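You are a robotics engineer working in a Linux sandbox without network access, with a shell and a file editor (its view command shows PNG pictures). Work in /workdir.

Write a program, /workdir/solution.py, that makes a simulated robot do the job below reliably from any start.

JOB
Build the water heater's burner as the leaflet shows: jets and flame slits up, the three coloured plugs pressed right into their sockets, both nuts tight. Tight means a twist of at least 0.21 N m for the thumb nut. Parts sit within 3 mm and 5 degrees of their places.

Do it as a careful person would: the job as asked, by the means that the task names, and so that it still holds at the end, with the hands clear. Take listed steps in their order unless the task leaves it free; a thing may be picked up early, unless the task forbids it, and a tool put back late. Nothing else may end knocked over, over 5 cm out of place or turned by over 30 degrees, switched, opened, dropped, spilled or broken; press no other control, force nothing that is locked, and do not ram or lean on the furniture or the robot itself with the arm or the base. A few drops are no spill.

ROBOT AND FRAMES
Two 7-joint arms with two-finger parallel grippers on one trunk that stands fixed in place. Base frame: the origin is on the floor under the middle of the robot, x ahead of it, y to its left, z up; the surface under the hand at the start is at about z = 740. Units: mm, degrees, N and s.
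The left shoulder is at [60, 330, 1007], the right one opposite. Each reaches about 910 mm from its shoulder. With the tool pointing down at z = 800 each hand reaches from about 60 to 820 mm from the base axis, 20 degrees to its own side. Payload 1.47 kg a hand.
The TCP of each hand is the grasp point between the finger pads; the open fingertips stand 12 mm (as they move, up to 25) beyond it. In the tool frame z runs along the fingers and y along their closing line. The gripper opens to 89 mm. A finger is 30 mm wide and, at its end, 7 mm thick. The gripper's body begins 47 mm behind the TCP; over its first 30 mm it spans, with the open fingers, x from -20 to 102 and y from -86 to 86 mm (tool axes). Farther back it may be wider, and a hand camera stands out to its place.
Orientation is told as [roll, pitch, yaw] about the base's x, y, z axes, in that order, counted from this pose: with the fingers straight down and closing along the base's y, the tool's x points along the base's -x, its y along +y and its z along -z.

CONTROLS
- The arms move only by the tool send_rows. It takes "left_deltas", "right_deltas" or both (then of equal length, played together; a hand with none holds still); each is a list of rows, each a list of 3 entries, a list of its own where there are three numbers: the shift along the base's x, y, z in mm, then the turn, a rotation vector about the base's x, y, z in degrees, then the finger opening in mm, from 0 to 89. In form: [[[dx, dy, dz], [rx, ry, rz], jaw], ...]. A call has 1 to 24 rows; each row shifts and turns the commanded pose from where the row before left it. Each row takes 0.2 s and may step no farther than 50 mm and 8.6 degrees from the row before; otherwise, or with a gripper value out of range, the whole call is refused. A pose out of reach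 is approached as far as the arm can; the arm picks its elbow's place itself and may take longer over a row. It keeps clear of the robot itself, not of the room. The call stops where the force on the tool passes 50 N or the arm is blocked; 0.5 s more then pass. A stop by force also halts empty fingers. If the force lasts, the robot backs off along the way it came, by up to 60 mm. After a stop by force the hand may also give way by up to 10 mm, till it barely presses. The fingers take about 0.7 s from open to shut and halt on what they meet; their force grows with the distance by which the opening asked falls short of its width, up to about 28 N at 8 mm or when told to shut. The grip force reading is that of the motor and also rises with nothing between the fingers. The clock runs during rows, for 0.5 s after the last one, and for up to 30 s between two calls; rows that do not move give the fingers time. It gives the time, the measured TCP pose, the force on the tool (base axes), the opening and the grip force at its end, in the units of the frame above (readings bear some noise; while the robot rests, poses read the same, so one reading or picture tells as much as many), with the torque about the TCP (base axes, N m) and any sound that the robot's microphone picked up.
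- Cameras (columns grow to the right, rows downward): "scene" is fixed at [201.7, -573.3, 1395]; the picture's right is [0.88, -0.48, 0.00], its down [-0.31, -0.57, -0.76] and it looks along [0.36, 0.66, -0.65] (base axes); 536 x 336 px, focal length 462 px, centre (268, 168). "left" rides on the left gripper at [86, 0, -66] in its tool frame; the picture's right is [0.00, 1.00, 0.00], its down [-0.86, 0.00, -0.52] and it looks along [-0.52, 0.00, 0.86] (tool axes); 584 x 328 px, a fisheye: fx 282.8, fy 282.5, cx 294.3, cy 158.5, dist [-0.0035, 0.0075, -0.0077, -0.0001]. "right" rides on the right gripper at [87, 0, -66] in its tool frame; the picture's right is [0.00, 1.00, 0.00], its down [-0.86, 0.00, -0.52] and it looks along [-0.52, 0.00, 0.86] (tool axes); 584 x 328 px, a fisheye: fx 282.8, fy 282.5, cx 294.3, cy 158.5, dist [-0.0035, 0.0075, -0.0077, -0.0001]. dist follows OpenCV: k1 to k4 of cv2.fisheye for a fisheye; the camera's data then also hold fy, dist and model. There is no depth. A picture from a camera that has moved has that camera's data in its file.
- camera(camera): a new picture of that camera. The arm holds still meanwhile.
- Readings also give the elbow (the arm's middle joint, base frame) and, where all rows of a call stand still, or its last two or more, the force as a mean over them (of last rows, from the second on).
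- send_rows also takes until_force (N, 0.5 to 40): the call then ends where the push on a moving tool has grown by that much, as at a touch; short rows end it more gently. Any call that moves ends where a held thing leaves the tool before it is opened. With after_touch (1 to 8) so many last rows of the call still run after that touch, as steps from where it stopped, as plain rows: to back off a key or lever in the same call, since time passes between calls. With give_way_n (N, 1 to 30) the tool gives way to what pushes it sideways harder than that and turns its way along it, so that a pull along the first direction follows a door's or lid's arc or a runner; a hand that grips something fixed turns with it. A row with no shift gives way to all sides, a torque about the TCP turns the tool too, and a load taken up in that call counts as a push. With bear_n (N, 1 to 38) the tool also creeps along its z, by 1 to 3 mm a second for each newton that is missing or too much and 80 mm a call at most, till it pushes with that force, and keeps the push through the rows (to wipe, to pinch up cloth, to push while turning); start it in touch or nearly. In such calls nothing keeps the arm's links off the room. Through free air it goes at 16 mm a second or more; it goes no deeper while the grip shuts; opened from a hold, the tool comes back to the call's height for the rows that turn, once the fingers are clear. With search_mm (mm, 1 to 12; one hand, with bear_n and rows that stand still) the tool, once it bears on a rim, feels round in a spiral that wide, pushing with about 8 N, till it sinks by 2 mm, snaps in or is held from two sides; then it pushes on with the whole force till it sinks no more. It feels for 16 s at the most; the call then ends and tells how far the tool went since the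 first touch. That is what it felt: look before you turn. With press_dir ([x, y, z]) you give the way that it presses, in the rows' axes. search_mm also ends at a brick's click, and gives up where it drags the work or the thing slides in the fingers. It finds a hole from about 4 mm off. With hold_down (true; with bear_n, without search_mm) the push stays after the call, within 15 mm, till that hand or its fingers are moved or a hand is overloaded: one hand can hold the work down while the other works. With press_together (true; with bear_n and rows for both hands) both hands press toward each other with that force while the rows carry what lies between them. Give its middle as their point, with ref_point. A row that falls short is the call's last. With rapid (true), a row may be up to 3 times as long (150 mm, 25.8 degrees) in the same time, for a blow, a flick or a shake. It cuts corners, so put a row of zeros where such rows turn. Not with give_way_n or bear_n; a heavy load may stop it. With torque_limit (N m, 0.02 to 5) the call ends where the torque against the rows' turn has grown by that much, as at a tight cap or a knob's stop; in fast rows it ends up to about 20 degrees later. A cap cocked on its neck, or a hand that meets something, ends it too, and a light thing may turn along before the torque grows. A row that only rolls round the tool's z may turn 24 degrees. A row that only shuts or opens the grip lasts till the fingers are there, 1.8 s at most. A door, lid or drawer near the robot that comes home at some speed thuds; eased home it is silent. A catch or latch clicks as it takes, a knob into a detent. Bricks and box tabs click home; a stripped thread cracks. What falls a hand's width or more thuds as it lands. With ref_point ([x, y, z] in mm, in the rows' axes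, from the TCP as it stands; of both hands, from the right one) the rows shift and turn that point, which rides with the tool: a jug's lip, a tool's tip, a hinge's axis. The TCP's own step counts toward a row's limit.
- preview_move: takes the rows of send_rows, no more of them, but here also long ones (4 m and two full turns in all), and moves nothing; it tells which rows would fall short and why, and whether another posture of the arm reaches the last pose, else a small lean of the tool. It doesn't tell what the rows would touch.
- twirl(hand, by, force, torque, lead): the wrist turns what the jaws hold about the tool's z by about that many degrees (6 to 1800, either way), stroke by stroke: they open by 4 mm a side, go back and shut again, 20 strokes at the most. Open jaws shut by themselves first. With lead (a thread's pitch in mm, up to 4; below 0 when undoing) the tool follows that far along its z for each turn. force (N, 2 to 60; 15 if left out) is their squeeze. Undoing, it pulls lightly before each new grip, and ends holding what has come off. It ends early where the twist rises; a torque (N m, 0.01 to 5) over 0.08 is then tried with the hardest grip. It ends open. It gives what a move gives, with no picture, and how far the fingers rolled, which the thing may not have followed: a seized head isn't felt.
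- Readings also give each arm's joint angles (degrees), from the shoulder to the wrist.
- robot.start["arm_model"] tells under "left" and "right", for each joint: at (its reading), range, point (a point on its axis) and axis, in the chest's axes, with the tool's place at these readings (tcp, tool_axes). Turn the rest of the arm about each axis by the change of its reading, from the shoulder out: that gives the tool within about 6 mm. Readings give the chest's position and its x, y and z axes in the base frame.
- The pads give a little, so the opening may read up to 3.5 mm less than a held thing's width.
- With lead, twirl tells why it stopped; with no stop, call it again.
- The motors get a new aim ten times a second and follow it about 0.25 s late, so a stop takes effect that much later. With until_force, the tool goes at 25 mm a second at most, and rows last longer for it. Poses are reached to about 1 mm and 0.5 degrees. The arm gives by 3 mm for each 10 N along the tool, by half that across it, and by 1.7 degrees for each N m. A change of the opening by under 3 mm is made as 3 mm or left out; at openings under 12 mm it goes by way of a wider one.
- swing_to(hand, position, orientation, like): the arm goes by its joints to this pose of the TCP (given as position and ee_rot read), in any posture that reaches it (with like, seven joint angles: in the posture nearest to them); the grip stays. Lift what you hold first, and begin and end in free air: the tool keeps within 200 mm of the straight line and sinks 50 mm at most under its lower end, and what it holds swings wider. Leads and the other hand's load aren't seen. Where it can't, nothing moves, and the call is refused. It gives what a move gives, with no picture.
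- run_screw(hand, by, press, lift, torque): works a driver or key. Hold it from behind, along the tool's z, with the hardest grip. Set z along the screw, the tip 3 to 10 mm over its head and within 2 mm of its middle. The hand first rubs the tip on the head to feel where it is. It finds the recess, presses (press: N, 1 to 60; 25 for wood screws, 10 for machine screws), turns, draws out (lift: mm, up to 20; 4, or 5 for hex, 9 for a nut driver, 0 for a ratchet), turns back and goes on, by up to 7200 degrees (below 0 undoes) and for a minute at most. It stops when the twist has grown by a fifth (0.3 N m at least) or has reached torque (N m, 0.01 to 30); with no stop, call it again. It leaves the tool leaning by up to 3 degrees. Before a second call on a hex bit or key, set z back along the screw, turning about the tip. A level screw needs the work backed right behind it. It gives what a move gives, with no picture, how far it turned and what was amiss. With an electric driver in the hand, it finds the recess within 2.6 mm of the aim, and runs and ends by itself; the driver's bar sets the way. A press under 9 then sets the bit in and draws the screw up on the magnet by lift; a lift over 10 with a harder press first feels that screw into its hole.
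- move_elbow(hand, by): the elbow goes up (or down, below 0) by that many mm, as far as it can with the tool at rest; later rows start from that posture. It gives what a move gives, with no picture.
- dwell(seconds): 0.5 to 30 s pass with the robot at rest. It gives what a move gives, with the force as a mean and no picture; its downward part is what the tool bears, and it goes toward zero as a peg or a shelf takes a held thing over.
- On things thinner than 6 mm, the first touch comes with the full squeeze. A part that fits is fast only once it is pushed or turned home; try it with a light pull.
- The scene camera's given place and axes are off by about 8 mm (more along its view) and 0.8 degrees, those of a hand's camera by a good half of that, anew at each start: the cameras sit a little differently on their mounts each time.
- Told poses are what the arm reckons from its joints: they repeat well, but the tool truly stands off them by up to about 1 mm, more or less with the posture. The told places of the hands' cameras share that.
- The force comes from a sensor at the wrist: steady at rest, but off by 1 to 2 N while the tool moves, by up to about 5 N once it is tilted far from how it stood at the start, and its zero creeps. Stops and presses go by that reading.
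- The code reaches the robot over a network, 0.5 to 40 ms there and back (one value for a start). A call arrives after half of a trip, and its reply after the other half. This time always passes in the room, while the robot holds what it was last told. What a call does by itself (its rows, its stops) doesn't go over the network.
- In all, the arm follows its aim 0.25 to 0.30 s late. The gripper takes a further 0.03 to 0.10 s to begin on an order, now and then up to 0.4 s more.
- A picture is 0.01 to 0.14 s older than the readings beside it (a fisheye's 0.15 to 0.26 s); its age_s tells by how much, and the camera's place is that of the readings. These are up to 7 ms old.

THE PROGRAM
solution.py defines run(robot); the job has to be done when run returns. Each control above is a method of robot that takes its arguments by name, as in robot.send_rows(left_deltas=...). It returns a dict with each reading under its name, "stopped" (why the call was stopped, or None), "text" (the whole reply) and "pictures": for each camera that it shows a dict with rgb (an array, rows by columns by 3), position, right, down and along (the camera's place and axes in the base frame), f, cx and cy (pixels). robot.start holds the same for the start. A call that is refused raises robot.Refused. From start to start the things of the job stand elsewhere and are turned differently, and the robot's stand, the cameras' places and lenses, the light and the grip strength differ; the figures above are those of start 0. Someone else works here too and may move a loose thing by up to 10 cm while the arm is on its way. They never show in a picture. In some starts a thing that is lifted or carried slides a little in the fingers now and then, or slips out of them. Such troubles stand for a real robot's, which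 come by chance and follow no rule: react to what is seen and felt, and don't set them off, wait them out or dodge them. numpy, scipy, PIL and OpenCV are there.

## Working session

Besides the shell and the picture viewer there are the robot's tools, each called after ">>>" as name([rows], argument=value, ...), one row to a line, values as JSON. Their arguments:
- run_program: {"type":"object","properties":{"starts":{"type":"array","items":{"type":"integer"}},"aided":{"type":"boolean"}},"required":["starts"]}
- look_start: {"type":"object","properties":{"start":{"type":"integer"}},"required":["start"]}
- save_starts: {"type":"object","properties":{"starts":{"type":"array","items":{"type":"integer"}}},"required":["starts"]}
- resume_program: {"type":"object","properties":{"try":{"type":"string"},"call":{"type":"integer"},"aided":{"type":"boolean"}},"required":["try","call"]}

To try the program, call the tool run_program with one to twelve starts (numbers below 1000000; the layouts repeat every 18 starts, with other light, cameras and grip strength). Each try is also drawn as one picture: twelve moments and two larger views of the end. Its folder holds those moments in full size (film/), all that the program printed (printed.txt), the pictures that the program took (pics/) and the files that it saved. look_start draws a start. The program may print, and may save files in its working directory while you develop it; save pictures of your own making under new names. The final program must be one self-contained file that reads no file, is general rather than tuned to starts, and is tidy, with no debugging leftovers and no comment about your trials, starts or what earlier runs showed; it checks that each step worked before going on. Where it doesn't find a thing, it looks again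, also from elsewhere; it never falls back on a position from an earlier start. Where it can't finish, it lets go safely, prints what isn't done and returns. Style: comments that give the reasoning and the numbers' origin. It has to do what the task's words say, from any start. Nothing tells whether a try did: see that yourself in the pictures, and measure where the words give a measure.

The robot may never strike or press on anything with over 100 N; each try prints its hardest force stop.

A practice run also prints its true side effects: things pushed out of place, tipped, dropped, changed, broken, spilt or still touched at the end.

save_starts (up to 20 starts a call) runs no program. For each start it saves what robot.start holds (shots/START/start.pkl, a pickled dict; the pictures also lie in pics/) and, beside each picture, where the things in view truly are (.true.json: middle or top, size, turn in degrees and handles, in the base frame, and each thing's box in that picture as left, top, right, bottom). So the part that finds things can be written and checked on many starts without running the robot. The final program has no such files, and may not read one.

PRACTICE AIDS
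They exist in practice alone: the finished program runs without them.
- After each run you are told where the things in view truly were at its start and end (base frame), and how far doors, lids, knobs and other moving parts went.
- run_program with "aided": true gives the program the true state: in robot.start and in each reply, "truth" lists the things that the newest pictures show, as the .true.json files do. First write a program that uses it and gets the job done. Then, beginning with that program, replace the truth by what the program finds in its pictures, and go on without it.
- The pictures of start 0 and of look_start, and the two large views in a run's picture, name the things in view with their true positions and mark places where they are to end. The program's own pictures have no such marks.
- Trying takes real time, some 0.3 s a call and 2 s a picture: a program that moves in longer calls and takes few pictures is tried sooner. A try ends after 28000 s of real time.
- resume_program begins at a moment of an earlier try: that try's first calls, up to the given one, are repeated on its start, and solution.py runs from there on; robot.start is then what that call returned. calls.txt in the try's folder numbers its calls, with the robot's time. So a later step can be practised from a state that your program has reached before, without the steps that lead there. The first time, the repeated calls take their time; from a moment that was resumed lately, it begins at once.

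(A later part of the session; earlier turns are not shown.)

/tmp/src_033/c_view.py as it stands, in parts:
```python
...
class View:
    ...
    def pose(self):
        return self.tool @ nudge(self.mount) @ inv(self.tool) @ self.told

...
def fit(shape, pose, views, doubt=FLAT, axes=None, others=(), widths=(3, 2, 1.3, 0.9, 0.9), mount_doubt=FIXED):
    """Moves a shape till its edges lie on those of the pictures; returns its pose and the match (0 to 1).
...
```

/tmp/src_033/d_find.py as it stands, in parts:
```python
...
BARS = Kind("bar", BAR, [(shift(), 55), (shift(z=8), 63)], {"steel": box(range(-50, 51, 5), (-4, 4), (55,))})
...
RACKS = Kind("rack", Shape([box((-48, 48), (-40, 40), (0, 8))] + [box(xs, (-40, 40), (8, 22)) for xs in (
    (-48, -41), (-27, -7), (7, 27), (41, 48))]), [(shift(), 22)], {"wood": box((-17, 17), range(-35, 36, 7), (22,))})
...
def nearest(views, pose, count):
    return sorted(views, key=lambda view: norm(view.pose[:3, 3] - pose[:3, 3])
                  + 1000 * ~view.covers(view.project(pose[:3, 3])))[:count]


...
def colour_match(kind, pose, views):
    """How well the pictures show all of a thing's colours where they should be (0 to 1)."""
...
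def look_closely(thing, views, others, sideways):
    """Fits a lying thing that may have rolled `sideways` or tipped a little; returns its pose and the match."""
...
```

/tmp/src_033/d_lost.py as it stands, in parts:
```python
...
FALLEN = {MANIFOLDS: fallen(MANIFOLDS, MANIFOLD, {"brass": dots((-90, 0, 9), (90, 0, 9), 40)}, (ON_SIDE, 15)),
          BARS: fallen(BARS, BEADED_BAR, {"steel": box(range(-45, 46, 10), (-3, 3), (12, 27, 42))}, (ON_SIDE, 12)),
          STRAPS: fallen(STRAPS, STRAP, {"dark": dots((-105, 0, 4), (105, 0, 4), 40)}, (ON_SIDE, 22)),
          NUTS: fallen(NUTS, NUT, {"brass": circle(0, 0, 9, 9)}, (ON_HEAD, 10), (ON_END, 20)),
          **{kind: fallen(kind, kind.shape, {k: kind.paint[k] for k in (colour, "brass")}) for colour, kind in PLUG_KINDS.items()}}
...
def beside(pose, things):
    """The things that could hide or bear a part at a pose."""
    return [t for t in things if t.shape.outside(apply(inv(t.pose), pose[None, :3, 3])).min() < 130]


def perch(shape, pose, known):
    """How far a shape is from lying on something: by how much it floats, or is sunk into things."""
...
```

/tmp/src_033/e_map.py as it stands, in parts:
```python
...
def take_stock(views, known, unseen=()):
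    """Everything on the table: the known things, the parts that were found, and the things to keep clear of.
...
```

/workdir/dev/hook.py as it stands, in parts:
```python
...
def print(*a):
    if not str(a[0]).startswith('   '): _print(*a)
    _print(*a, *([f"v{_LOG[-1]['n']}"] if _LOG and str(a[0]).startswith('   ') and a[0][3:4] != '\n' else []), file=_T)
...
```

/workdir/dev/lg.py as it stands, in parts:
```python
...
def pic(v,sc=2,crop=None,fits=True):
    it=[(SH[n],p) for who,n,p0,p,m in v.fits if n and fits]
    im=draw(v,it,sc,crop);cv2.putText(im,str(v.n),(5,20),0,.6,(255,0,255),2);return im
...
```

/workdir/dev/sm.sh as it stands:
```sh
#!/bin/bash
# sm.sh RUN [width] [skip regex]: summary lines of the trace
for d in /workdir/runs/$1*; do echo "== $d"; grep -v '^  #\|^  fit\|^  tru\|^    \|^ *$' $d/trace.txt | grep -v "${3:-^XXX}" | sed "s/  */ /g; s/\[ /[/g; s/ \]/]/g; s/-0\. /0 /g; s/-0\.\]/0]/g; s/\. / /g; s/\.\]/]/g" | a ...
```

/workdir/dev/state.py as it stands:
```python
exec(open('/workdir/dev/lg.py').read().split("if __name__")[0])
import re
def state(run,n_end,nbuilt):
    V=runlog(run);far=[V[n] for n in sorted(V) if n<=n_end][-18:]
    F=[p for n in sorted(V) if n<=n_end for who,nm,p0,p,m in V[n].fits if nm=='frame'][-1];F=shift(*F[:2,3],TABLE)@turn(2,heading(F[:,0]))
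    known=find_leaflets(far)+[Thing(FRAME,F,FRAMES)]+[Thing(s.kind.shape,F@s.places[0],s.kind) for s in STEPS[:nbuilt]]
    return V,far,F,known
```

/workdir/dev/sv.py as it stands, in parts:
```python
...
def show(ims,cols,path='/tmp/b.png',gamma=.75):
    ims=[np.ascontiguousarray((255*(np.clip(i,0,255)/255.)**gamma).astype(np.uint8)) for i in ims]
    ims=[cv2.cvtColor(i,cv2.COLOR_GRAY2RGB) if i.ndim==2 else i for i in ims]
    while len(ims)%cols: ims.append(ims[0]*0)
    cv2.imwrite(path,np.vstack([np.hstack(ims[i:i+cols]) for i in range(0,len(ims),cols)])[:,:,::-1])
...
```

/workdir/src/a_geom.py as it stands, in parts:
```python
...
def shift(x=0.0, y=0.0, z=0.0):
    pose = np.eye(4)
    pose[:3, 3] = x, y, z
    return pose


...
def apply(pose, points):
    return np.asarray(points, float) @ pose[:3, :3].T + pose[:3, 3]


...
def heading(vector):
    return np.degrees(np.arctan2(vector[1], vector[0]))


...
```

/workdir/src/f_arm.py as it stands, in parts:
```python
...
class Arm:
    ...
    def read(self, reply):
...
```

>>> run_program(starts=[108,109,110,111,112,113,114,115,116])

```text
start 108: the program ran to its end; ended at 1678 s after 917 calls; force stops 0; side effects: none; picture: runs/034_start108/film.png
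truly, at the start (base frame, mm): burner frame middle [482.0, -1.0, 794.0], turned 163.0 degrees; jet manifold middle [677.0, -31.0, 753.0], turned -87.0 degrees; burner bar middle [474.0, 246.0, 775.0], turned -86.0 degrees; burner bar middle [476.0, 212.0, 775.0], turned -86.0 degrees; burner bar middle [479.0, 179.0, 775.0], turned -86.0 degrees; burner bar middle [593.0, -170.0, 775.0], turned -94.0 degrees; burner bar middle [591.0, -204.0, 775.0], turned -94.0 degrees; burner bar middle [588.0, -238.0, 775.0], turned -94.0 degrees; clamp strap middle [791.0, 0.0, 756.0], turned -90.0 degrees; thumb nut middle [586.0, 187.0, 747.0], turned -3.0 degrees; thumb nut middle [685.0, 122.0, 747.0], turned -138.0 degrees; pilot nozzle middle [386.0, -179.0, 747.0], turned 122.0 degrees; spark plug middle [732.0, -26.0, 747.0], turned 60.0 degrees; flame probe middle [493.0, -178.0, 747.0], turned -73.0 degrees; filter housing middle [553.0, -350.0, 793.0], turned 90.0 degrees; slotted block middle [591.0, -204.0, 751.0], turned -94.0 degrees
truly, at the end (base frame, mm): burner frame middle [482.0, -1.0, 794.0], turned 163.0 degrees; jet manifold middle [477.0, -17.0, 757.0], turned -17.0 degrees; burner bar middle [405.0, 5.0, 799.0], turned 163.0 degrees; burner bar middle [462.0, -13.0, 799.0], turned 163.0 degrees; burner bar middle [519.0, -31.0, 799.0], turned -17.0 degrees; burner bar middle [548.0, -40.0, 799.0], turned -17.0 degrees; burner bar middle [491.0, -22.0, 799.0], turned -17.0 degrees; burner bar middle [433.0, -5.0, 799.0], turned -17.0 degrees; clamp strap middle [477.0, -18.0, 832.0], turned 163.0 degrees; thumb nut middle [369.0, 16.0, 843.0], turned -6.0 degrees; thumb nut middle [584.0, -51.0, 843.0], turned -134.0 degrees; pilot nozzle middle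 [500.0, 58.0, 807.0], turned 140.0 degrees; spark plug middle [538.0, 46.0, 807.0], turned 137.0 degrees; flame probe middle [462.0, 70.0, 807.0], turned -58.0 degrees; pepper pot middle [388.0, 365.0, 769.0], turned 90.0 degrees; cruet stand middle [448.0, 525.0, 756.0], turned -90.0 degrees
clamp strap: the part did not come up (stopped in row 11 (left hand): the held thing left the tool; the commanded pose is now the measured one)
The burner is built.
real s 1087

start 109: the program ran to its end; ended at 1294 s after 672 calls; force stops 0; side effects: none; picture: runs/034_start109/film.png
truly, at the start (base frame, mm): burner frame middle [552.0, -51.0, 794.0], turned -109.0 degrees; jet manifold middle [743.0, -78.0, 753.0], turned 58.0 degrees; burner bar middle [540.0, 213.0, 775.0], turned -85.0 degrees; burner bar middle [543.0, 179.0, 775.0], turned -85.0 degrees; burner bar middle [546.0, 146.0, 775.0], turned -85.0 degrees; burner bar middle [633.0, -224.0, 775.0], turned -90.0 degrees; burner bar middle [633.0, -258.0, 775.0], turned -90.0 degrees; burner bar middle [633.0, -292.0, 775.0], turned -90.0 degrees; clamp strap middle [841.0, -50.0, 756.0], turned -90.0 degrees; thumb nut middle [657.0, 288.0, 747.0], turned 1.0 degrees; thumb nut middle [713.0, 58.0, 747.0], turned -78.0 degrees; pilot nozzle middle [823.0, -241.0, 747.0], turned 150.0 degrees; spark plug middle [713.0, -212.0, 747.0], turned 90.0 degrees; flame probe middle [514.0, -263.0, 747.0], turned 146.0 degrees; pepper pot middle [438.0, 315.0, 769.0], turned 90.0 degrees; slotted block middle [543.0, 179.0, 751.0], turned -85.0 degrees
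truly, at the end (base frame, mm): burner frame middle [551.0, -50.0, 794.0], turned -109.0 degrees; jet manifold middle [568.0, -56.0, 757.0], turned 71.0 degrees; burner bar middle [572.0, -42.0, 799.0], turned -109.0 degrees; burner bar middle [582.0, -13.0, 799.0], turned -109.0 degrees; burner bar middle [592.0, 15.0, 799.0], turned -109.0 degrees; burner bar middle [563.0, -70.0, 799.0], turned -109.0 degrees; burner bar middle [553.0, -98.0, 799.0], turned -109.0 degrees; burner bar middle [543.0, -127.0, 799.0], turned -109.0 degrees; clamp strap middle [568.0, -56.0, 832.0], turned 71.0 degrees; thumb nut middle [531.0, -163.0, 843.0], turned 138.0 degrees; thumb nut middle [605.0, 51.0, 843.0], turned 25.0 degrees; pilot nozzle middle [493.0, -30.0, 807.0], turned 132.0 degrees; spark plug middle [506.0, 8.0, 807.0], turned -79.0 degrees; flame probe middle [480.0, -68.0, 807.0], turned -161.0 degrees; cruet stand middle [498.0, 475.0, 756.0], turned -90.0 degrees; pepper pot middle [438.0, 315.0, 769.0], turned 90.0 degrees
The burner is built.
real s 852

start 110: the program ran to its end; ended at 1342 s after 684 calls; force stops 0; side effects: none; picture: runs/034_start110/film.png
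truly, at the start (base frame, mm): burner frame middle [485.0, -97.0, 794.0], turned -173.0 degrees; jet manifold middle [669.0, -28.0, 753.0], turned -101.0 degrees; burner bar middle [506.0, 125.0, 775.0], turned -86.0 degrees; burner bar middle [508.0, 91.0, 775.0], turned -86.0 degrees; burner bar middle [510.0, 57.0, 775.0], turned -86.0 degrees; burner bar middle [491.0, -244.0, 775.0], turned -69.0 degrees; burner bar middle [503.0, -276.0, 775.0], turned -69.0 degrees; burner bar middle [515.0, -308.0, 775.0], turned -69.0 degrees; clamp strap middle [792.0, -39.0, 756.0], turned -86.0 degrees; thumb nut middle [619.0, 119.0, 747.0], turned 140.0 degrees; thumb nut middle [608.0, 55.0, 747.0], turned -53.0 degrees; pilot nozzle middle [630.0, -321.0, 747.0], turned 72.0 degrees; spark plug middle [779.0, -276.0, 747.0], turned 175.0 degrees; flame probe middle [729.0, -169.0, 747.0], turned 118.0 degrees; slotted block middle [508.0, 91.0, 751.0], turned -86.0 degrees; slotted block middle [503.0, -276.0, 751.0], turned -69.0 degrees
truly, at the end (base frame, mm): burner frame middle [485.0, -96.0, 794.0], turned -173.0 degrees; jet manifold middle [487.0, -114.0, 757.0], turned -173.0 degrees; burner bar middle [502.0, -112.0, 799.0], turned -173.0 degrees; burner bar middle [532.0, -108.0, 799.0], turned -173.0 degrees; burner bar middle [561.0, -104.0, 799.0], turned -173.0 degrees; burner bar middle [472.0, -116.0, 799.0], turned -173.0 degrees; burner bar middle [443.0, -120.0, 799.0], turned -173.0 degrees; burner bar middle [413.0, -123.0, 799.0], turned -173.0 degrees; clamp strap middle [488.0, -114.0, 832.0], turned 8.0 degrees; thumb nut middle [375.0, -128.0, 843.0], turned -15.0 degrees; thumb nut middle [600.0, -100.0, 843.0], turned 152.0 degrees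; pilot nozzle middle [477.0, -36.0, 807.0], turned 125.0 degrees; spark plug middle [517.0, -31.0, 807.0], turned 12.0 degrees; flame probe middle [438.0, -41.0, 808.0], turned 105.0 degrees; cruet stand middle [448.0, 475.0, 756.0], turned -90.0 degrees; cruet handle middle [593.0, 475.0, 826.0], turned 90.0 degrees
The burner is built.
real s 844

start 111: the program ran to its end; ended at 1340 s after 694 calls; force stops 0; side effects: none; picture: runs/034_start111/film.png
truly, at the start (base frame, mm): burner frame middle [502.0, 25.0, 794.0], turned 8.0 degrees; jet manifold middle [730.0, 50.0, 753.0], turned -90.0 degrees; burner bar middle [536.0, 297.0, 775.0], turned -72.0 degrees; burner bar middle [546.0, 265.0, 775.0], turned -72.0 degrees; burner bar middle [556.0, 232.0, 775.0], turned -72.0 degrees; burner bar middle [528.0, -118.0, 775.0], turned -78.0 degrees; burner bar middle [535.0, -151.0, 775.0], turned -78.0 degrees; burner bar middle [542.0, -184.0, 775.0], turned -78.0 degrees; clamp strap middle [786.0, 58.0, 756.0], turned -95.0 degrees; thumb nut middle [795.0, 306.0, 747.0], turned -2.0 degrees; thumb nut middle [721.0, 206.0, 747.0], turned -66.0 degrees; pilot nozzle middle [685.0, -52.0, 747.0], turned 89.0 degrees; spark plug middle [644.0, -146.0, 747.0], turned -142.0 degrees; flame probe middle [683.0, 58.0, 747.0], turned 132.0 degrees; filter housing middle [553.0, -300.0, 793.0], turned 90.0 degrees; slotted block middle [535.0, -151.0, 751.0], turned -78.0 degrees
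truly, at the end (base frame, mm): burner frame middle [501.0, 25.0, 794.0], turned 8.0 degrees; jet manifold middle [498.0, 43.0, 757.0], turned 8.0 degrees; burner bar middle [573.0, 53.0, 799.0], turned 8.0 degrees; burner bar middle [543.0, 49.0, 799.0], turned 8.0 degrees; burner bar middle [514.0, 46.0, 799.0], turned 8.0 degrees; burner bar middle [424.0, 32.0, 799.0], turned 8.0 degrees; burner bar middle [454.0, 37.0, 799.0], turned -172.0 degrees; burner bar middle [484.0, 41.0, 799.0], turned 8.0 degrees; clamp strap middle [499.0, 43.0, 832.0], turned -172.0 degrees; thumb nut middle [611.0, 59.0, 843.0], turned -177.0 degrees; thumb nut middle [387.0, 27.0, 843.0], turned 54.0 degrees; pilot nozzle middle [510.0, -35.0, 807.0], turned -111.0 degrees; spark plug middle [470.0, -41.0, 807.0], turned -25.0 degrees; flame probe middle [549.0, -30.0, 807.0], turned -112.0 degrees; pepper pot middle [388.0, 415.0, 769.0], turned 90.0 degrees; cruet stand middle [448.0, 575.0, 756.0], turned -90.0 degrees
The burner is built.
real s 873

start 112: the program ran to its end; ended at 1419 s after 745 calls; force stops 0; side effects: none; picture: runs/034_start112/film.png
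truly, at the start (base frame, mm): burner frame middle [517.0, -166.0, 794.0], turned 18.0 degrees; jet manifold middle [736.0, -140.0, 753.0], turned -94.0 degrees; burner bar middle [474.0, 86.0, 775.0], turned -115.0 degrees; burner bar middle [459.0, 55.0, 775.0], turned -115.0 degrees; burner bar middle [445.0, 25.0, 775.0], turned -115.0 degrees; burner bar middle [596.0, -371.0, 775.0], turned -90.0 degrees; burner bar middle [596.0, -405.0, 775.0], turned -90.0 degrees; burner bar middle [596.0, -439.0, 775.0], turned -90.0 degrees; clamp strap middle [807.0, -147.0, 756.0], turned -89.0 degrees; thumb nut middle [615.0, 87.0, 747.0], turned 53.0 degrees; thumb nut middle [702.0, 27.0, 747.0], turned 86.0 degrees; pilot nozzle middle [769.0, -309.0, 747.0], turned -8.0 degrees; spark plug middle [857.0, -389.0, 747.0], turned 146.0 degrees; flame probe middle [761.0, -379.0, 747.0], turned 106.0 degrees; slotted block middle [459.0, 55.0, 751.0], turned -115.0 degrees; filter housing middle [553.0, -500.0, 793.0], turned 90.0 degrees
truly, at the end (base frame, mm): burner frame middle [515.0, -165.0, 794.0], turned 18.0 degrees; jet manifold middle [509.0, -148.0, 757.0], turned -162.0 degrees; burner bar middle [495.0, -153.0, 799.0], turned 18.0 degrees; burner bar middle [467.0, -162.0, 799.0], turned -162.0 degrees; burner bar middle [438.0, -171.0, 799.0], turned -162.0 degrees; burner bar middle [524.0, -144.0, 799.0], turned 18.0 degrees; burner bar middle [553.0, -135.0, 799.0], turned 18.0 degrees; burner bar middle [581.0, -126.0, 799.0], turned -162.0 degrees; clamp strap middle [509.0, -149.0, 832.0], turned -162.0 degrees; thumb nut middle [617.0, -113.0, 843.0], turned -82.0 degrees; thumb nut middle [402.0, -183.0, 843.0], turned 124.0 degrees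; pilot nozzle middle [534.0, -223.0, 807.0], turned -75.0 degrees; spark plug middle [496.0, -236.0, 807.0], turned 10.0 degrees; flame probe middle [572.0, -211.0, 807.0], turned -39.0 degrees; filter housing middle [553.0, -500.0, 793.0], turned 90.0 degrees; cruet stand middle [448.0, 375.0, 756.0], turned -90.0 degrees
bar 6: the part did not come up (stopped in row 9 (right hand): the held thing left the tool; the commanded pose is now the measured one)
The burner is built.
real s 931

start 113: the program ran to its end; ended at 1339 s after 692 calls; force stops 0; side effects: none; picture: runs/034_start113/film.png
truly, at the start (base frame, mm): burner frame middle [428.0, -113.0, 794.0], turned 22.0 degrees; jet manifold middle [679.0, -95.0, 753.0], turned -91.0 degrees; burner bar middle [444.0, 151.0, 775.0], turned -117.0 degrees; burner bar middle [429.0, 120.0, 775.0], turned -117.0 degrees; burner bar middle [413.0, 90.0, 775.0], turned -117.0 degrees; burner bar middle [437.0, -272.0, 775.0], turned -87.0 degrees; burner bar middle [438.0, -306.0, 775.0], turned -87.0 degrees; burner bar middle [440.0, -340.0, 775.0], turned -87.0 degrees; clamp strap middle [731.0, -173.0, 756.0], turned -90.0 degrees; thumb nut middle [688.0, 155.0, 747.0], turned 124.0 degrees; thumb nut middle [577.0, 83.0, 747.0], turned 162.0 degrees; pilot nozzle middle [609.0, -92.0, 747.0], turned 77.0 degrees; spark plug middle [641.0, -220.0, 747.0], turned 11.0 degrees; flame probe middle [631.0, -24.0, 747.0], turned 104.0 degrees; vinegar bottle middle [448.0, 260.0, 793.0], turned -90.0 degrees; slotted block middle [429.0, 120.0, 751.0], turned -117.0 degrees
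truly, at the end (base frame, mm): burner frame middle [427.0, -113.0, 794.0], turned 22.0 degrees; jet manifold middle [421.0, -97.0, 757.0], turned 22.0 degrees; burner bar middle [407.0, -102.0, 799.0], turned -157.0 degrees; burner bar middle [379.0, -114.0, 799.0], turned -158.0 degrees; burner bar middle [351.0, -126.0, 799.0], turned -157.0 degrees; burner bar middle [434.0, -91.0, 799.0], turned 23.0 degrees; burner bar middle [462.0, -79.0, 799.0], turned -158.0 degrees; burner bar middle [490.0, -69.0, 799.0], turned 22.0 degrees; clamp strap middle [420.0, -97.0, 832.0], turned 22.0 degrees; thumb nut middle [525.0, -54.0, 843.0], turned 77.0 degrees; thumb nut middle [316.0, -140.0, 843.0], turned 106.0 degrees; pilot nozzle middle [451.0, -170.0, 807.0], turned 23.0 degrees; spark plug middle [414.0, -185.0, 807.0], turned 18.0 degrees; flame probe middle [487.0, -155.0, 807.0], turned -22.0 degrees; cruet handle middle [543.0, 425.0, 826.0], turned 90.0 degrees; filter housing middle [503.0, -450.0, 793.0], turned 90.0 degrees
The burner is built.
real s 889

start 114: the program ran to its end; ended at 2527 s after 1449 calls; force stops 0; side effects: none; picture: runs/034_start114/film.png
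truly, at the start (base frame, mm): burner frame middle [573.0, 55.0, 794.0], turned -89.0 degrees; jet manifold middle [686.0, 45.0, 753.0], turned -93.0 degrees; burner bar middle [522.0, 288.0, 775.0], turned -88.0 degrees; burner bar middle [523.0, 254.0, 775.0], turned -88.0 degrees; burner bar middle [524.0, 220.0, 775.0], turned -88.0 degrees; burner bar middle [481.0, -110.0, 775.0], turned -85.0 degrees; burner bar middle [484.0, -144.0, 775.0], turned -85.0 degrees; burner bar middle [487.0, -178.0, 775.0], turned -85.0 degrees; clamp strap middle [741.0, 105.0, 756.0], turned -88.0 degrees; thumb nut middle [709.0, 279.0, 747.0], turned -149.0 degrees; thumb nut middle [643.0, 263.0, 747.0], turned 37.0 degrees; pilot nozzle middle [797.0, -169.0, 747.0], turned 161.0 degrees; spark plug middle [716.0, -140.0, 747.0], turned -50.0 degrees; flame probe middle [596.0, -200.0, 747.0], turned -98.0 degrees; vinegar bottle middle [448.0, 410.0, 793.0], turned -90.0 degrees; cruet handle middle [543.0, 575.0, 826.0], turned 90.0 degrees
truly, at the end (base frame, mm): burner frame middle [572.0, 56.0, 794.0], turned -89.0 degrees; jet manifold middle [358.0, -306.0, 753.0], turned -90.0 degrees; burner bar middle [522.0, 288.0, 775.0], turned -88.0 degrees; burner bar middle [523.0, 254.0, 775.0], turned -88.0 degrees; burner bar middle [524.0, 221.0, 775.0], turned -88.0 degrees; burner bar middle [361.0, -91.0, 767.0], turned 0.0 degrees; burner bar middle [390.0, 240.0, 767.0], turned 0.0 degrees; burner bar middle [420.0, 59.0, 767.0], turned 0.0 degrees; clamp strap middle [741.0, 105.0, 756.0], turned -88.0 degrees; thumb nut middle [709.0, 279.0, 747.0], turned -149.0 degrees; thumb nut middle [643.0, 263.0, 747.0], turned 37.0 degrees; pilot nozzle middle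 [511.0, 55.0, 807.0], turned 150.0 degrees; spark plug middle [510.0, 95.0, 807.0], turned 144.0 degrees; flame probe middle [511.0, 15.0, 807.0], turned -116.0 degrees; pepper pot middle [338.0, 415.0, 769.0], turned 90.0 degrees; cruet handle middle [543.0, 575.0, 826.0], turned 90.0 degrees
bar 1: the part did not come up (stopped in row 7 (left hand): the held thing left the tool; the commanded pose is now the measured one)
bar 4: the part did not come up (stopped in row 5 (left hand): the held thing left the tool; the commanded pose is now the measured one)
bar 4: the part is not to be seen
bar 4: the part is not to be seen
bar 4: the part is not to be seen
bar 4: the part is not to be seen
bar 4: the part is not to be seen
bar 4: the part is not to be seen
bar 4: the part is not to be seen
Stopped: the part is not to be seen.
Not done: jet manifold, bar 1, bar 2, bar 3, bar 4, bar 5, bar 6, clamp strap, thumb nut 1, thumb nut 2
real s 1946

start 115: the program ran to its end; ended at 2281 s after 1199 calls; force stops 0; side effects: none; picture: runs/034_start115/film.png
truly, at the start (base frame, mm): burner frame middle [525.0, 51.0, 794.0], turned -85.0 degrees; jet manifold middle [657.0, 77.0, 753.0], turned -78.0 degrees; burner bar middle [522.0, 295.0, 775.0], turned -117.0 degrees; burner bar middle [506.0, 265.0, 775.0], turned -117.0 degrees; burner bar middle [490.0, 235.0, 775.0], turned -117.0 degrees; burner bar middle [480.0, -154.0, 775.0], turned -91.0 degrees; burner bar middle [479.0, -188.0, 775.0], turned -91.0 degrees; burner bar middle [478.0, -222.0, 775.0], turned -91.0 degrees; clamp strap middle [734.0, 54.0, 756.0], turned -89.0 degrees; thumb nut middle [730.0, 252.0, 747.0], turned 88.0 degrees; thumb nut middle [605.0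, 254.0, 747.0], turned 87.0 degrees; pilot nozzle middle [731.0, -123.0, 747.0], turned -53.0 degrees; spark plug middle [748.0, -215.0, 747.0], turned -38.0 degrees; flame probe middle [625.0, -244.0, 747.0], turned 4.0 degrees; slotted block middle [479.0, -188.0, 751.0], turned -91.0 degrees; filter housing middle [503.0, -300.0, 793.0], turned 90.0 degrees
truly, at the end (base frame, mm): burner frame middle [525.0, 52.0, 794.0], turned -85.0 degrees; jet manifold middle [543.0, 54.0, 757.0], turned 95.0 degrees; burner bar middle [549.0, -21.0, 799.0], turned -85.0 degrees; burner bar middle [547.0, 8.0, 799.0], turned -85.0 degrees; burner bar middle [544.0, 38.0, 799.0], turned -85.0 degrees; burner bar middle [536.0, 128.0, 799.0], turned -84.0 degrees; burner bar middle [539.0, 98.0, 799.0], turned -85.0 degrees; burner bar middle [541.0, 68.0, 799.0], turned -85.0 degrees; clamp strap middle [543.0, 53.0, 832.0], turned 95.0 degrees; thumb nut middle [533.0, 166.0, 843.0], turned 179.0 degrees; thumb nut middle [553.0, -59.0, 843.0], turned 151.0 degrees; pilot nozzle middle [464.0, 46.0, 807.0], turned -3.0 degrees; spark plug middle [461.0, 86.0, 807.0], turned 114.0 degrees; flame probe middle [468.0, 6.0, 807.0], turned 156.0 degrees; pepper pot middle [338.0, 415.0, 769.0], turned 90.0 degrees; cruet handle middle [543.0, 575.0, 826.0], turned 90.0 degrees
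blue plug: the fingers did not close on the part
thumb nut 1: the hand was stopped on its way (stopped in row 11 (left hand): the held thing left the tool; the commanded pose is now the measured one)
thumb nut 1: the part did not come up (stopped in row 11 (left hand): the held thing left the tool; the commanded pose is now the measured one)
thumb nut 2: the part did not come up (stopped in row 9 (left hand): the held thing left the tool; the commanded pose is now the measured one)
The burner is built.
real s 1403

start 116: the program ran to its end; ended at 1256 s after 640 calls; force stops 0; side effects: none; picture: runs/034_start116/film.png
truly, at the start (base frame, mm): burner frame middle [469.0, -94.0, 794.0], turned -173.0 degrees; jet manifold middle [644.0, -32.0, 753.0], turned -87.0 degrees; burner bar middle [465.0, 229.0, 775.0], turned -84.0 degrees; burner bar middle [469.0, 196.0, 775.0], turned -84.0 degrees; burner bar middle [472.0, 162.0, 775.0], turned -84.0 degrees; burner bar middle [547.0, -259.0, 775.0], turned -92.0 degrees; burner bar middle [546.0, -293.0, 775.0], turned -92.0 degrees; burner bar middle [545.0, -327.0, 775.0], turned -92.0 degrees; clamp strap middle [734.0, -39.0, 756.0], turned -94.0 degrees; thumb nut middle [674.0, 182.0, 747.0], turned -30.0 degrees; thumb nut middle [589.0, 109.0, 747.0], turned 90.0 degrees; pilot nozzle middle [464.0, -232.0, 747.0], turned -79.0 degrees; spark plug middle [676.0, -187.0, 747.0], turned -73.0 degrees; flame probe middle [721.0, -264.0, 747.0], turned 149.0 degrees; filter housing middle [503.0, -400.0, 793.0], turned 90.0 degrees; slotted block middle [546.0, -293.0, 751.0], turned -92.0 degrees
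truly, at the end (base frame, mm): burner frame middle [468.0, -94.0, 794.0], turned -173.0 degrees; jet manifold middle [469.0, -112.0, 757.0], turned -173.0 degrees; burner bar middle [485.0, -110.0, 799.0], turned -173.0 degrees; burner bar middle [514.0, -107.0, 799.0], turned -173.0 degrees; burner bar middle [544.0, -103.0, 799.0], turned -173.0 degrees; burner bar middle [455.0, -113.0, 799.0], turned 7.0 degrees; burner bar middle [425.0, -117.0, 799.0], turned 7.0 degrees; burner bar middle [395.0, -121.0, 799.0], turned 7.0 degrees; clamp strap middle [470.0, -112.0, 832.0], turned 7.0 degrees; thumb nut middle [358.0, -125.0, 843.0], turned -97.0 degrees; thumb nut middle [582.0, -99.0, 843.0], turned -72.0 degrees; pilot nozzle middle [461.0, -33.0, 807.0], turned 53.0 degrees; spark plug middle [501.0, -29.0, 807.0], turned 8.0 degrees; flame probe middle [421.0, -38.0, 807.0], turned 89.0 degrees; cruet handle middle [543.0, 475.0, 826.0], turned 90.0 degrees; cruet stand middle [398.0, 475.0, 756.0], turned -90.0 degrees
The burner is built.
real s 849
```

```bash
cd /workdir; dev/sm.sh 034_start114 1300 '^   \(held\|touch\|confirm\)' | tail -22; cat dev/lg.py | head -60
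```

```text
 | survey 1 None 0.56 v60 | stock [('manifold', [686, 45, 740])] v87
jet manifold | plan L 18 0 True 15 v87 | pick [0 0.6 0] 0.2 0.49 v96
white plug | plan R 15.0 0 True 40 v124 | pick [-0.7 0.7 0] 0.4 0.53 v132
blue plug | plan R 15.0 0 True 50 v147 | pick [-1 -0.2 0] 0.7 0.41 v187
red plug | plan R 15.0 0 False 0 v202 | pick [-0.6 0.1 0] 1.1 0.54 v234 | plan L 15.0 0 True 50 v244 | pick [-3.1 2.8 0] 0.4 0.47 v260
bar 1 | plan L 12 0 True 0 v275 | pick [-0.2 0.5 0] 0.0 0.62 v313
bar 1: the part did not come up (stopped in row 7 (left hand): the held thing left the tool; the commanded pose is now the measured one) | survey 2 [-0.7 0.7] 0.55 v376 | stock [('bar', [485, -144, 748]), ('bar', [488, -178, 748]), ('bar', [482, -111, 748]), ('bar', [523, 254, 748]), ('bar', [523, 221, 748]), ('bar', [521, 287, 748])] v376 | seek [482 -111.2 774.5] [482 -112.3 774.8] 3 0.27 v389 | seek [488 -141.5 830.5] [486.3 -143.4 829.6] 2 0.23 v404 | seek [468.2 -145 828.1] [468.6 -145 829.5] 2 0.23 v419 | seek [480.3 -173.3 836.9] [483.4 -171.9 828.1] 15 0.17 v434 | plan L 12 0 True 3 v434 | pick [-0.6 1.6 0] 1.4 0.45 v443
bar 2 | plan L 12 0 True 0 v470 | pick [0.3 0.4 0] 0.0 0.63 v477
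bar 3 | plan L 12 0 True 0 v509 | pick [-0.4 0.1 0] 0.3 0.6 v516
bar 4 | plan L 12 0 True 0 v542 | pick [0.5 -0.2 0] 0.0 0.44 v548
bar 4: the part did not come up (stopped in row 5 (left hand): the held thing left the tool; the commanded pose is now the measured one) | survey 2 [0.4 -0.3] 0.55 v610 | stock [('bar', [522, 254, 748]), ('bar', [521, 288, 748]), ('bar', [524, 221, 748])] v610 | seek [523.1 224.6 773.6] [523.9 221.3 775.2] 0 0.17 v624 | seek [519.7 247.4 827.9] [519.5 247.4 828.1] 15 0.15 v639 | seek [578.8 89.9 828.7] [577.1 89.9 827.1] 3 0.23 v654 | seek [591.7 90.1 828.9] [590.4 90 827.3] 3 0.25 v669
bar 4: the part is not to be seen | survey 1 [-0.2 0] 0.58 v726 | stock [('bar', [523, 221, 748]), ('bar', [522, 254, 748]), ('bar', [522, 288, 748])] v726 | seek [523.4 222.1 774.7] [524 221.9 775.3] 2 0.22 v740 | seek [576.7 98.1 856.6] [576.2 97.9 855.9] 3 0.23 v755 | seek [522.9 251.2 831.1] [520 253.5 829.9] 1 0.2 v770 | seek [521.4 266.4 798.3] [517.4 267.3 791.6] 6 0.14 v785
bar 4: the part is not to be seen | out bar L 12 0 0 v785 | pick [0.1 0 0] 0.6 0.56 v793 | out bar L 12 0 0 v803 | pick [-0.3 0.2 0] 0.5 0.55 v815 | out bar L 12 0 0 v825 | pick [0.6 0.5 0] 0.2 0.57 v837 | survey 2 [-0.1 0.6] 0.55 v908 | stock [('bar', [360, -90, 740]), ('bar', [390, 240, 740]), ('bar', [420, 60, 740]), ('bar', [522, 254, 748]), ('bar', [523, 221, 748]), ('bar', [520, 288, 748])] v908 | seek [521.2 287.6 773.1] [521.6 287.8 775.2] 1 0.17 v922 | seek [533.2 257.2 833.1] [531.6 257 833.8] 4 0.18 v937 | seek [513.1 255.9 829.8] [512.6 253.5 828.1] 2 0.15 v952 | seek [515.1 226.5 833.8] [514.1 226.3 832.1] 9 0.15 v967
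bar 4: the part is not to be seen | out manifold L 18 0 15 v967 | pick [-0.3 -0.8 0] 0.1 0.39 v975 | survey 2 [0.5 -0.3] 0.54 v1040 | stock [('manifold', [359, -299, 805])] v1040 | seek [520.3 283.4 774.6] [520.2 284.1 774.5] 11 0.16 v1054 | seek [521.7 250.4 816.5] [521.3 249.7 813.6] 106 0.12 v1069 | seek [535.4 262.5 832.7] [528.9 262.7 834.2] 13 0.12 v1084 | seek [519.2 255 832.4] [515.3 252.4 832.5] 3 0.16 v1099
bar 4: the part is not to be seen | survey 1 [-0.2 -0.3] 0.54 v1156 | stock [('bar', [360, -90, 740]), ('bar', [390, 240, 740]), ('bar', [420, 60, 740]), ('bar', [523, 221, 748]), ('bar', [522, 254, 748]), ('bar', [521, 288, 748])] v1156 | seek [519.8 293 772.7] [521.4 287.5 775.3] 1 0.12 v1170 | seek [510.8 221.3 830] [506.6 220.5 830.1] 2 0.19 v1185 | seek [522.9 221.4 830.8] [524 221.1 830.2] 2 0.21 v1200 | seek [519.7 233.5 810.4] [521 233.1 810] 94 0.17 v1215
bar 4: the part is not to be seen | survey 2 [-0.4 0.3] 0.55 v1272 | stock [('bar', [360, -90, 740]), ('bar', [390, 240, 740]), ('bar', [420, 60, 740]), ('bar', [522, 254, 748]), ('bar', [520, 288, 748]), ('bar', [523, 221, 748])] v1272 | seek [526.1 257.4 832.8] [526 256.6 833] 2 0.19 v1286 | seek [520.9 287.5 773.6] [521.7 287.6 775.3] 1 0.17 v1301 | seek [513.2 255.7 830.1] [511.7 252.6 831.7] 2 0.18 v1316 | seek [517.7 254.3 813.7] [516.8 253.9 811.8] 90 0.16 v1331
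bar 4: the part is not to be seen | survey 2 [0.2 -0.1] 0.54 v1388 | stock [('bar', [360, -90, 740]), ('bar', [390, 240, 740]), ('bar', [420, 60, 740]), ('bar', [522, 254, 748]), ('bar', [523, 221, 748]), ('bar', [521, 288, 748])] v1388 | seek [523 224.5 773.6] [524.7 225 773.3] 7 0.17 v1402 | seek [519.2 246.9 832.3] [519.5 247.1 831.5] 12 0.17 v1417 | seek [522.8 257.7 816] [522.6 257.6 816.5] 13 0.12 v1432 | seek [522.2 230.9 793.4] [522.3 230 794.3] 92 0.14 v1447
bar 4: the part is not to be seen
Stopped: the part is not to be seen.
Not done: jet manifold, bar 1, bar 2, bar 3, bar 4, bar 5, bar 6, clamp strap, thumb nut 1, thumb nut 2
real s 1946

exec(open('/workdir/dev/sv.py').read());exec(src('a','b','c','d','e','f','g','h'))
NEEDED={FRAMES:1,**PARTS};SH={k.name:k.shape for k in NEEDED}
def runlog(name):
    f=sorted(glob.glob(f'/workdir/runs/{name}/log.pkl') or glob.glob(f'/workdir/runs/{name}*/log.pkl'))[-1];L=pickle.load(open(f,'rb'));V={};C={}
    for l in L:
        if l['arm'] not in C: C[l['arm']]=Camera();C[l['arm']].__dict__.update(l['camera'])
        p=dict(zip(("right","down","along","position"),l['told'][:3].T),f=l['focal'][0],fy=l['focal'][1],cx=l['centre'][0],cy=l['centre'][1],dist=l['dist'],rgb=cv2.imdecode(l['rgb'],1))
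        v=View(p,C[l['arm']],l['tool'],l['w']);v.fits=l['fits'];v.truth=l['truth'];v.arm=l['arm'];v.n=l['n'];V[l['n']]=v
    return V
def pic(v,sc=2,crop=None,fits=True):
    it=[(SH[n],p) for who,n,p0,p,m in v.fits if n and fits]
    im=draw(v,it,sc,crop);cv2.putText(im,str(v.n),(5,20),0,.6,(255,0,255),2);return im
if __name__=='__main__' and len(sys.argv)>2 and sys.argv[0].endswith('lg.py'):
    V=runlog(sys.argv[1]);ids=[int(i) for i in sys.argv[2:]];n=len(ids)
    show([pic(V[i],3 if n==1 else 2 if n<5 else 1,(92,0,492,328) if 1<n<5 else None) for i in ids],1 if n==1 else 2 if n<5 else 3,gamma=1)
```

View /workdir/runs/034_start114/film.png

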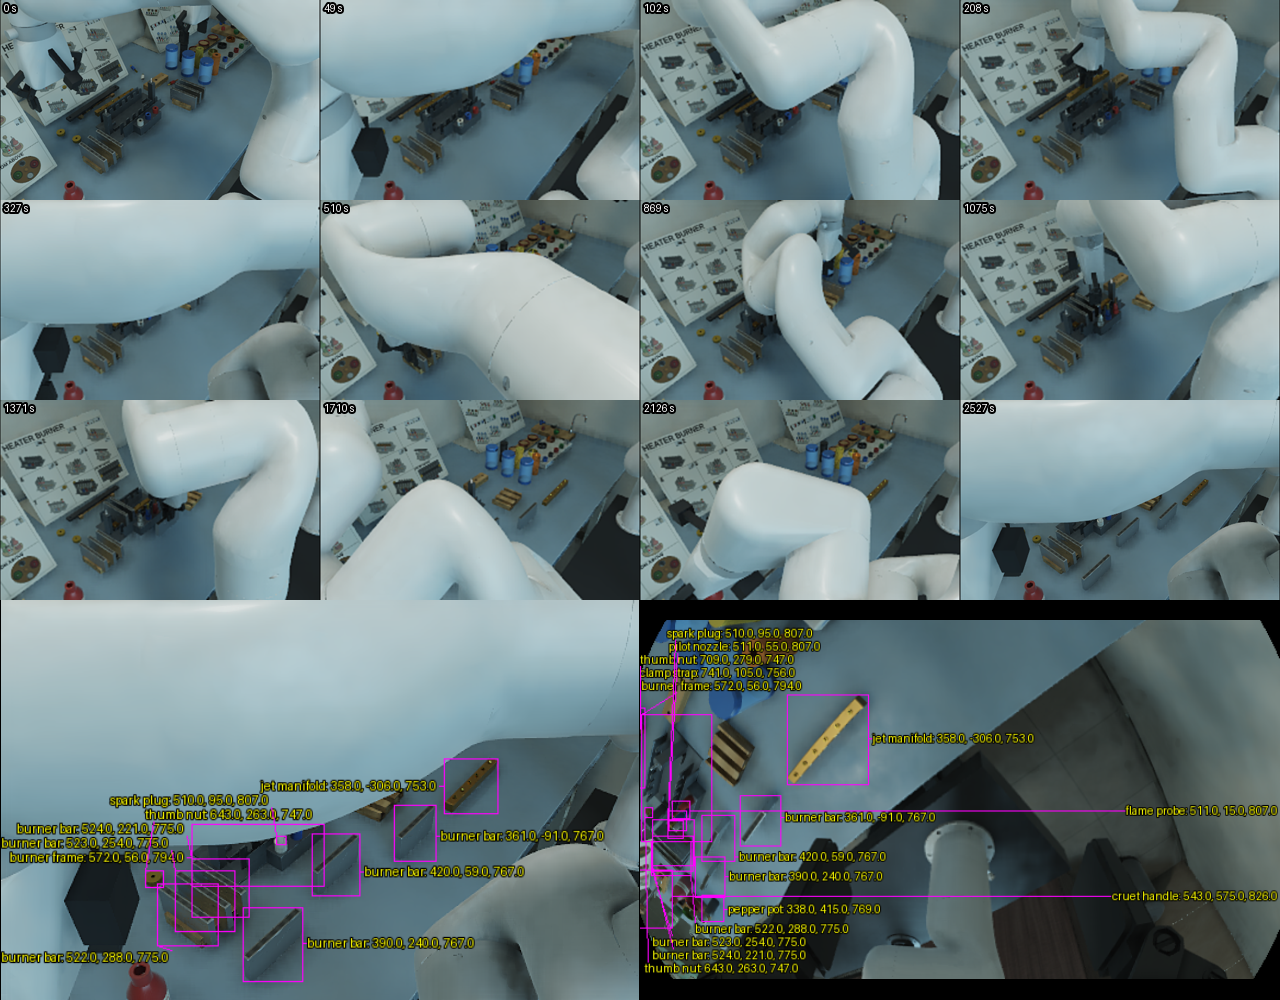

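```bash
cd /workdir; export OPENBLAS_NUM_THREADS=1; cat > /tmp/t.py <<'E'
exec(open('/workdir/dev/state.py').read())
V,far,F,known=state('034_start114',610,7)
print([v.n for v in far])
th=take_stock(far,known)
for t in th:
    if t.kind in (BARS,RACKS): print(t.kind.name,t.pose[:3,3].round(1),round(heading(t.pose[:,0])))
b=[t for t in th if t.kind is BARS and abs(t.pose[1,3]-221)<8][0]
kn=[t for t in th if t.kind and t is not b]
cl=[V[n] for n in sorted(V) if 611<=n<=624];print([v.n for v in cl])
K=FALLEN[BARS]
def parts(pose,views,kn):
    p,m=fit(K.shape,pose,views,(4,4,4,6,6,6),shift(*apply(pose,K.shape.middle)),kn,(4,2.5,1.5,1))
    print(apply(p,K.shape.middle).round(1),p[2,:3].round(3),'match',round(m,2),'col',round(colour_match(K,p,views),2),'perch',round(perch(K.shape,p,kn),1),[ (t.kind.name,round(perch(K.shape,p,[t]),1)) for t in kn])
    return p
p=parts(b.pose,cl+nearest(far,b.pose,2),beside(b.pose,kn))
print(look_closely(b,cl,beside(b.pose,kn),b.pose[:3,1]))
for v in cl: v.fits=[('x','bar',p,p,1)]
show([pic(v,2,(130,0,460,260)) for v in cl[:4]],2,gamma=.8)
E
python3 /tmp/t.py
```

```text
[558, 561, 564, 567, 570, 573, 576, 579, 582, 586, 589, 592, 595, 598, 601, 604, 607, 610]
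bar [588.7 130.7 771.6] 1
bar [589.1 100.7 771.6] 1
bar [589.5  70.7 771.6] 1
bar [522.1 254.  748. ] 2
bar [520.8 287.8 748. ] 2
bar [523.6 221.3 748. ] 2
rack [ 484.7 -143.7  740. ] 95
[615, 618, 621, 624]
[523.9 221.3 775.2] [ 0.01 -0.    1.  ] match 0.43 col 0.49 perch 7.6 [('frame', np.float64(7.6)), ('manifold', np.float64(7.6)), ('white', np.float64(7.6)), ('bar', np.float64(7.6)), ('bar', np.float64(7.6)), ('nut', np.float64(7.6)), ('bar', np.float64(7.6)), ('bar', np.float64(7.6))]
(array([[  1.  ,  -0.03,   0.  , 523.89],
       [  0.03,   1.  ,   0.  , 221.28],
       [  0.  ,   0.  ,   1.  , 748.  ],
       [  0.  ,   0.  ,   0.  ,   1.  ]]), np.float64(0.5489504580576416))
```

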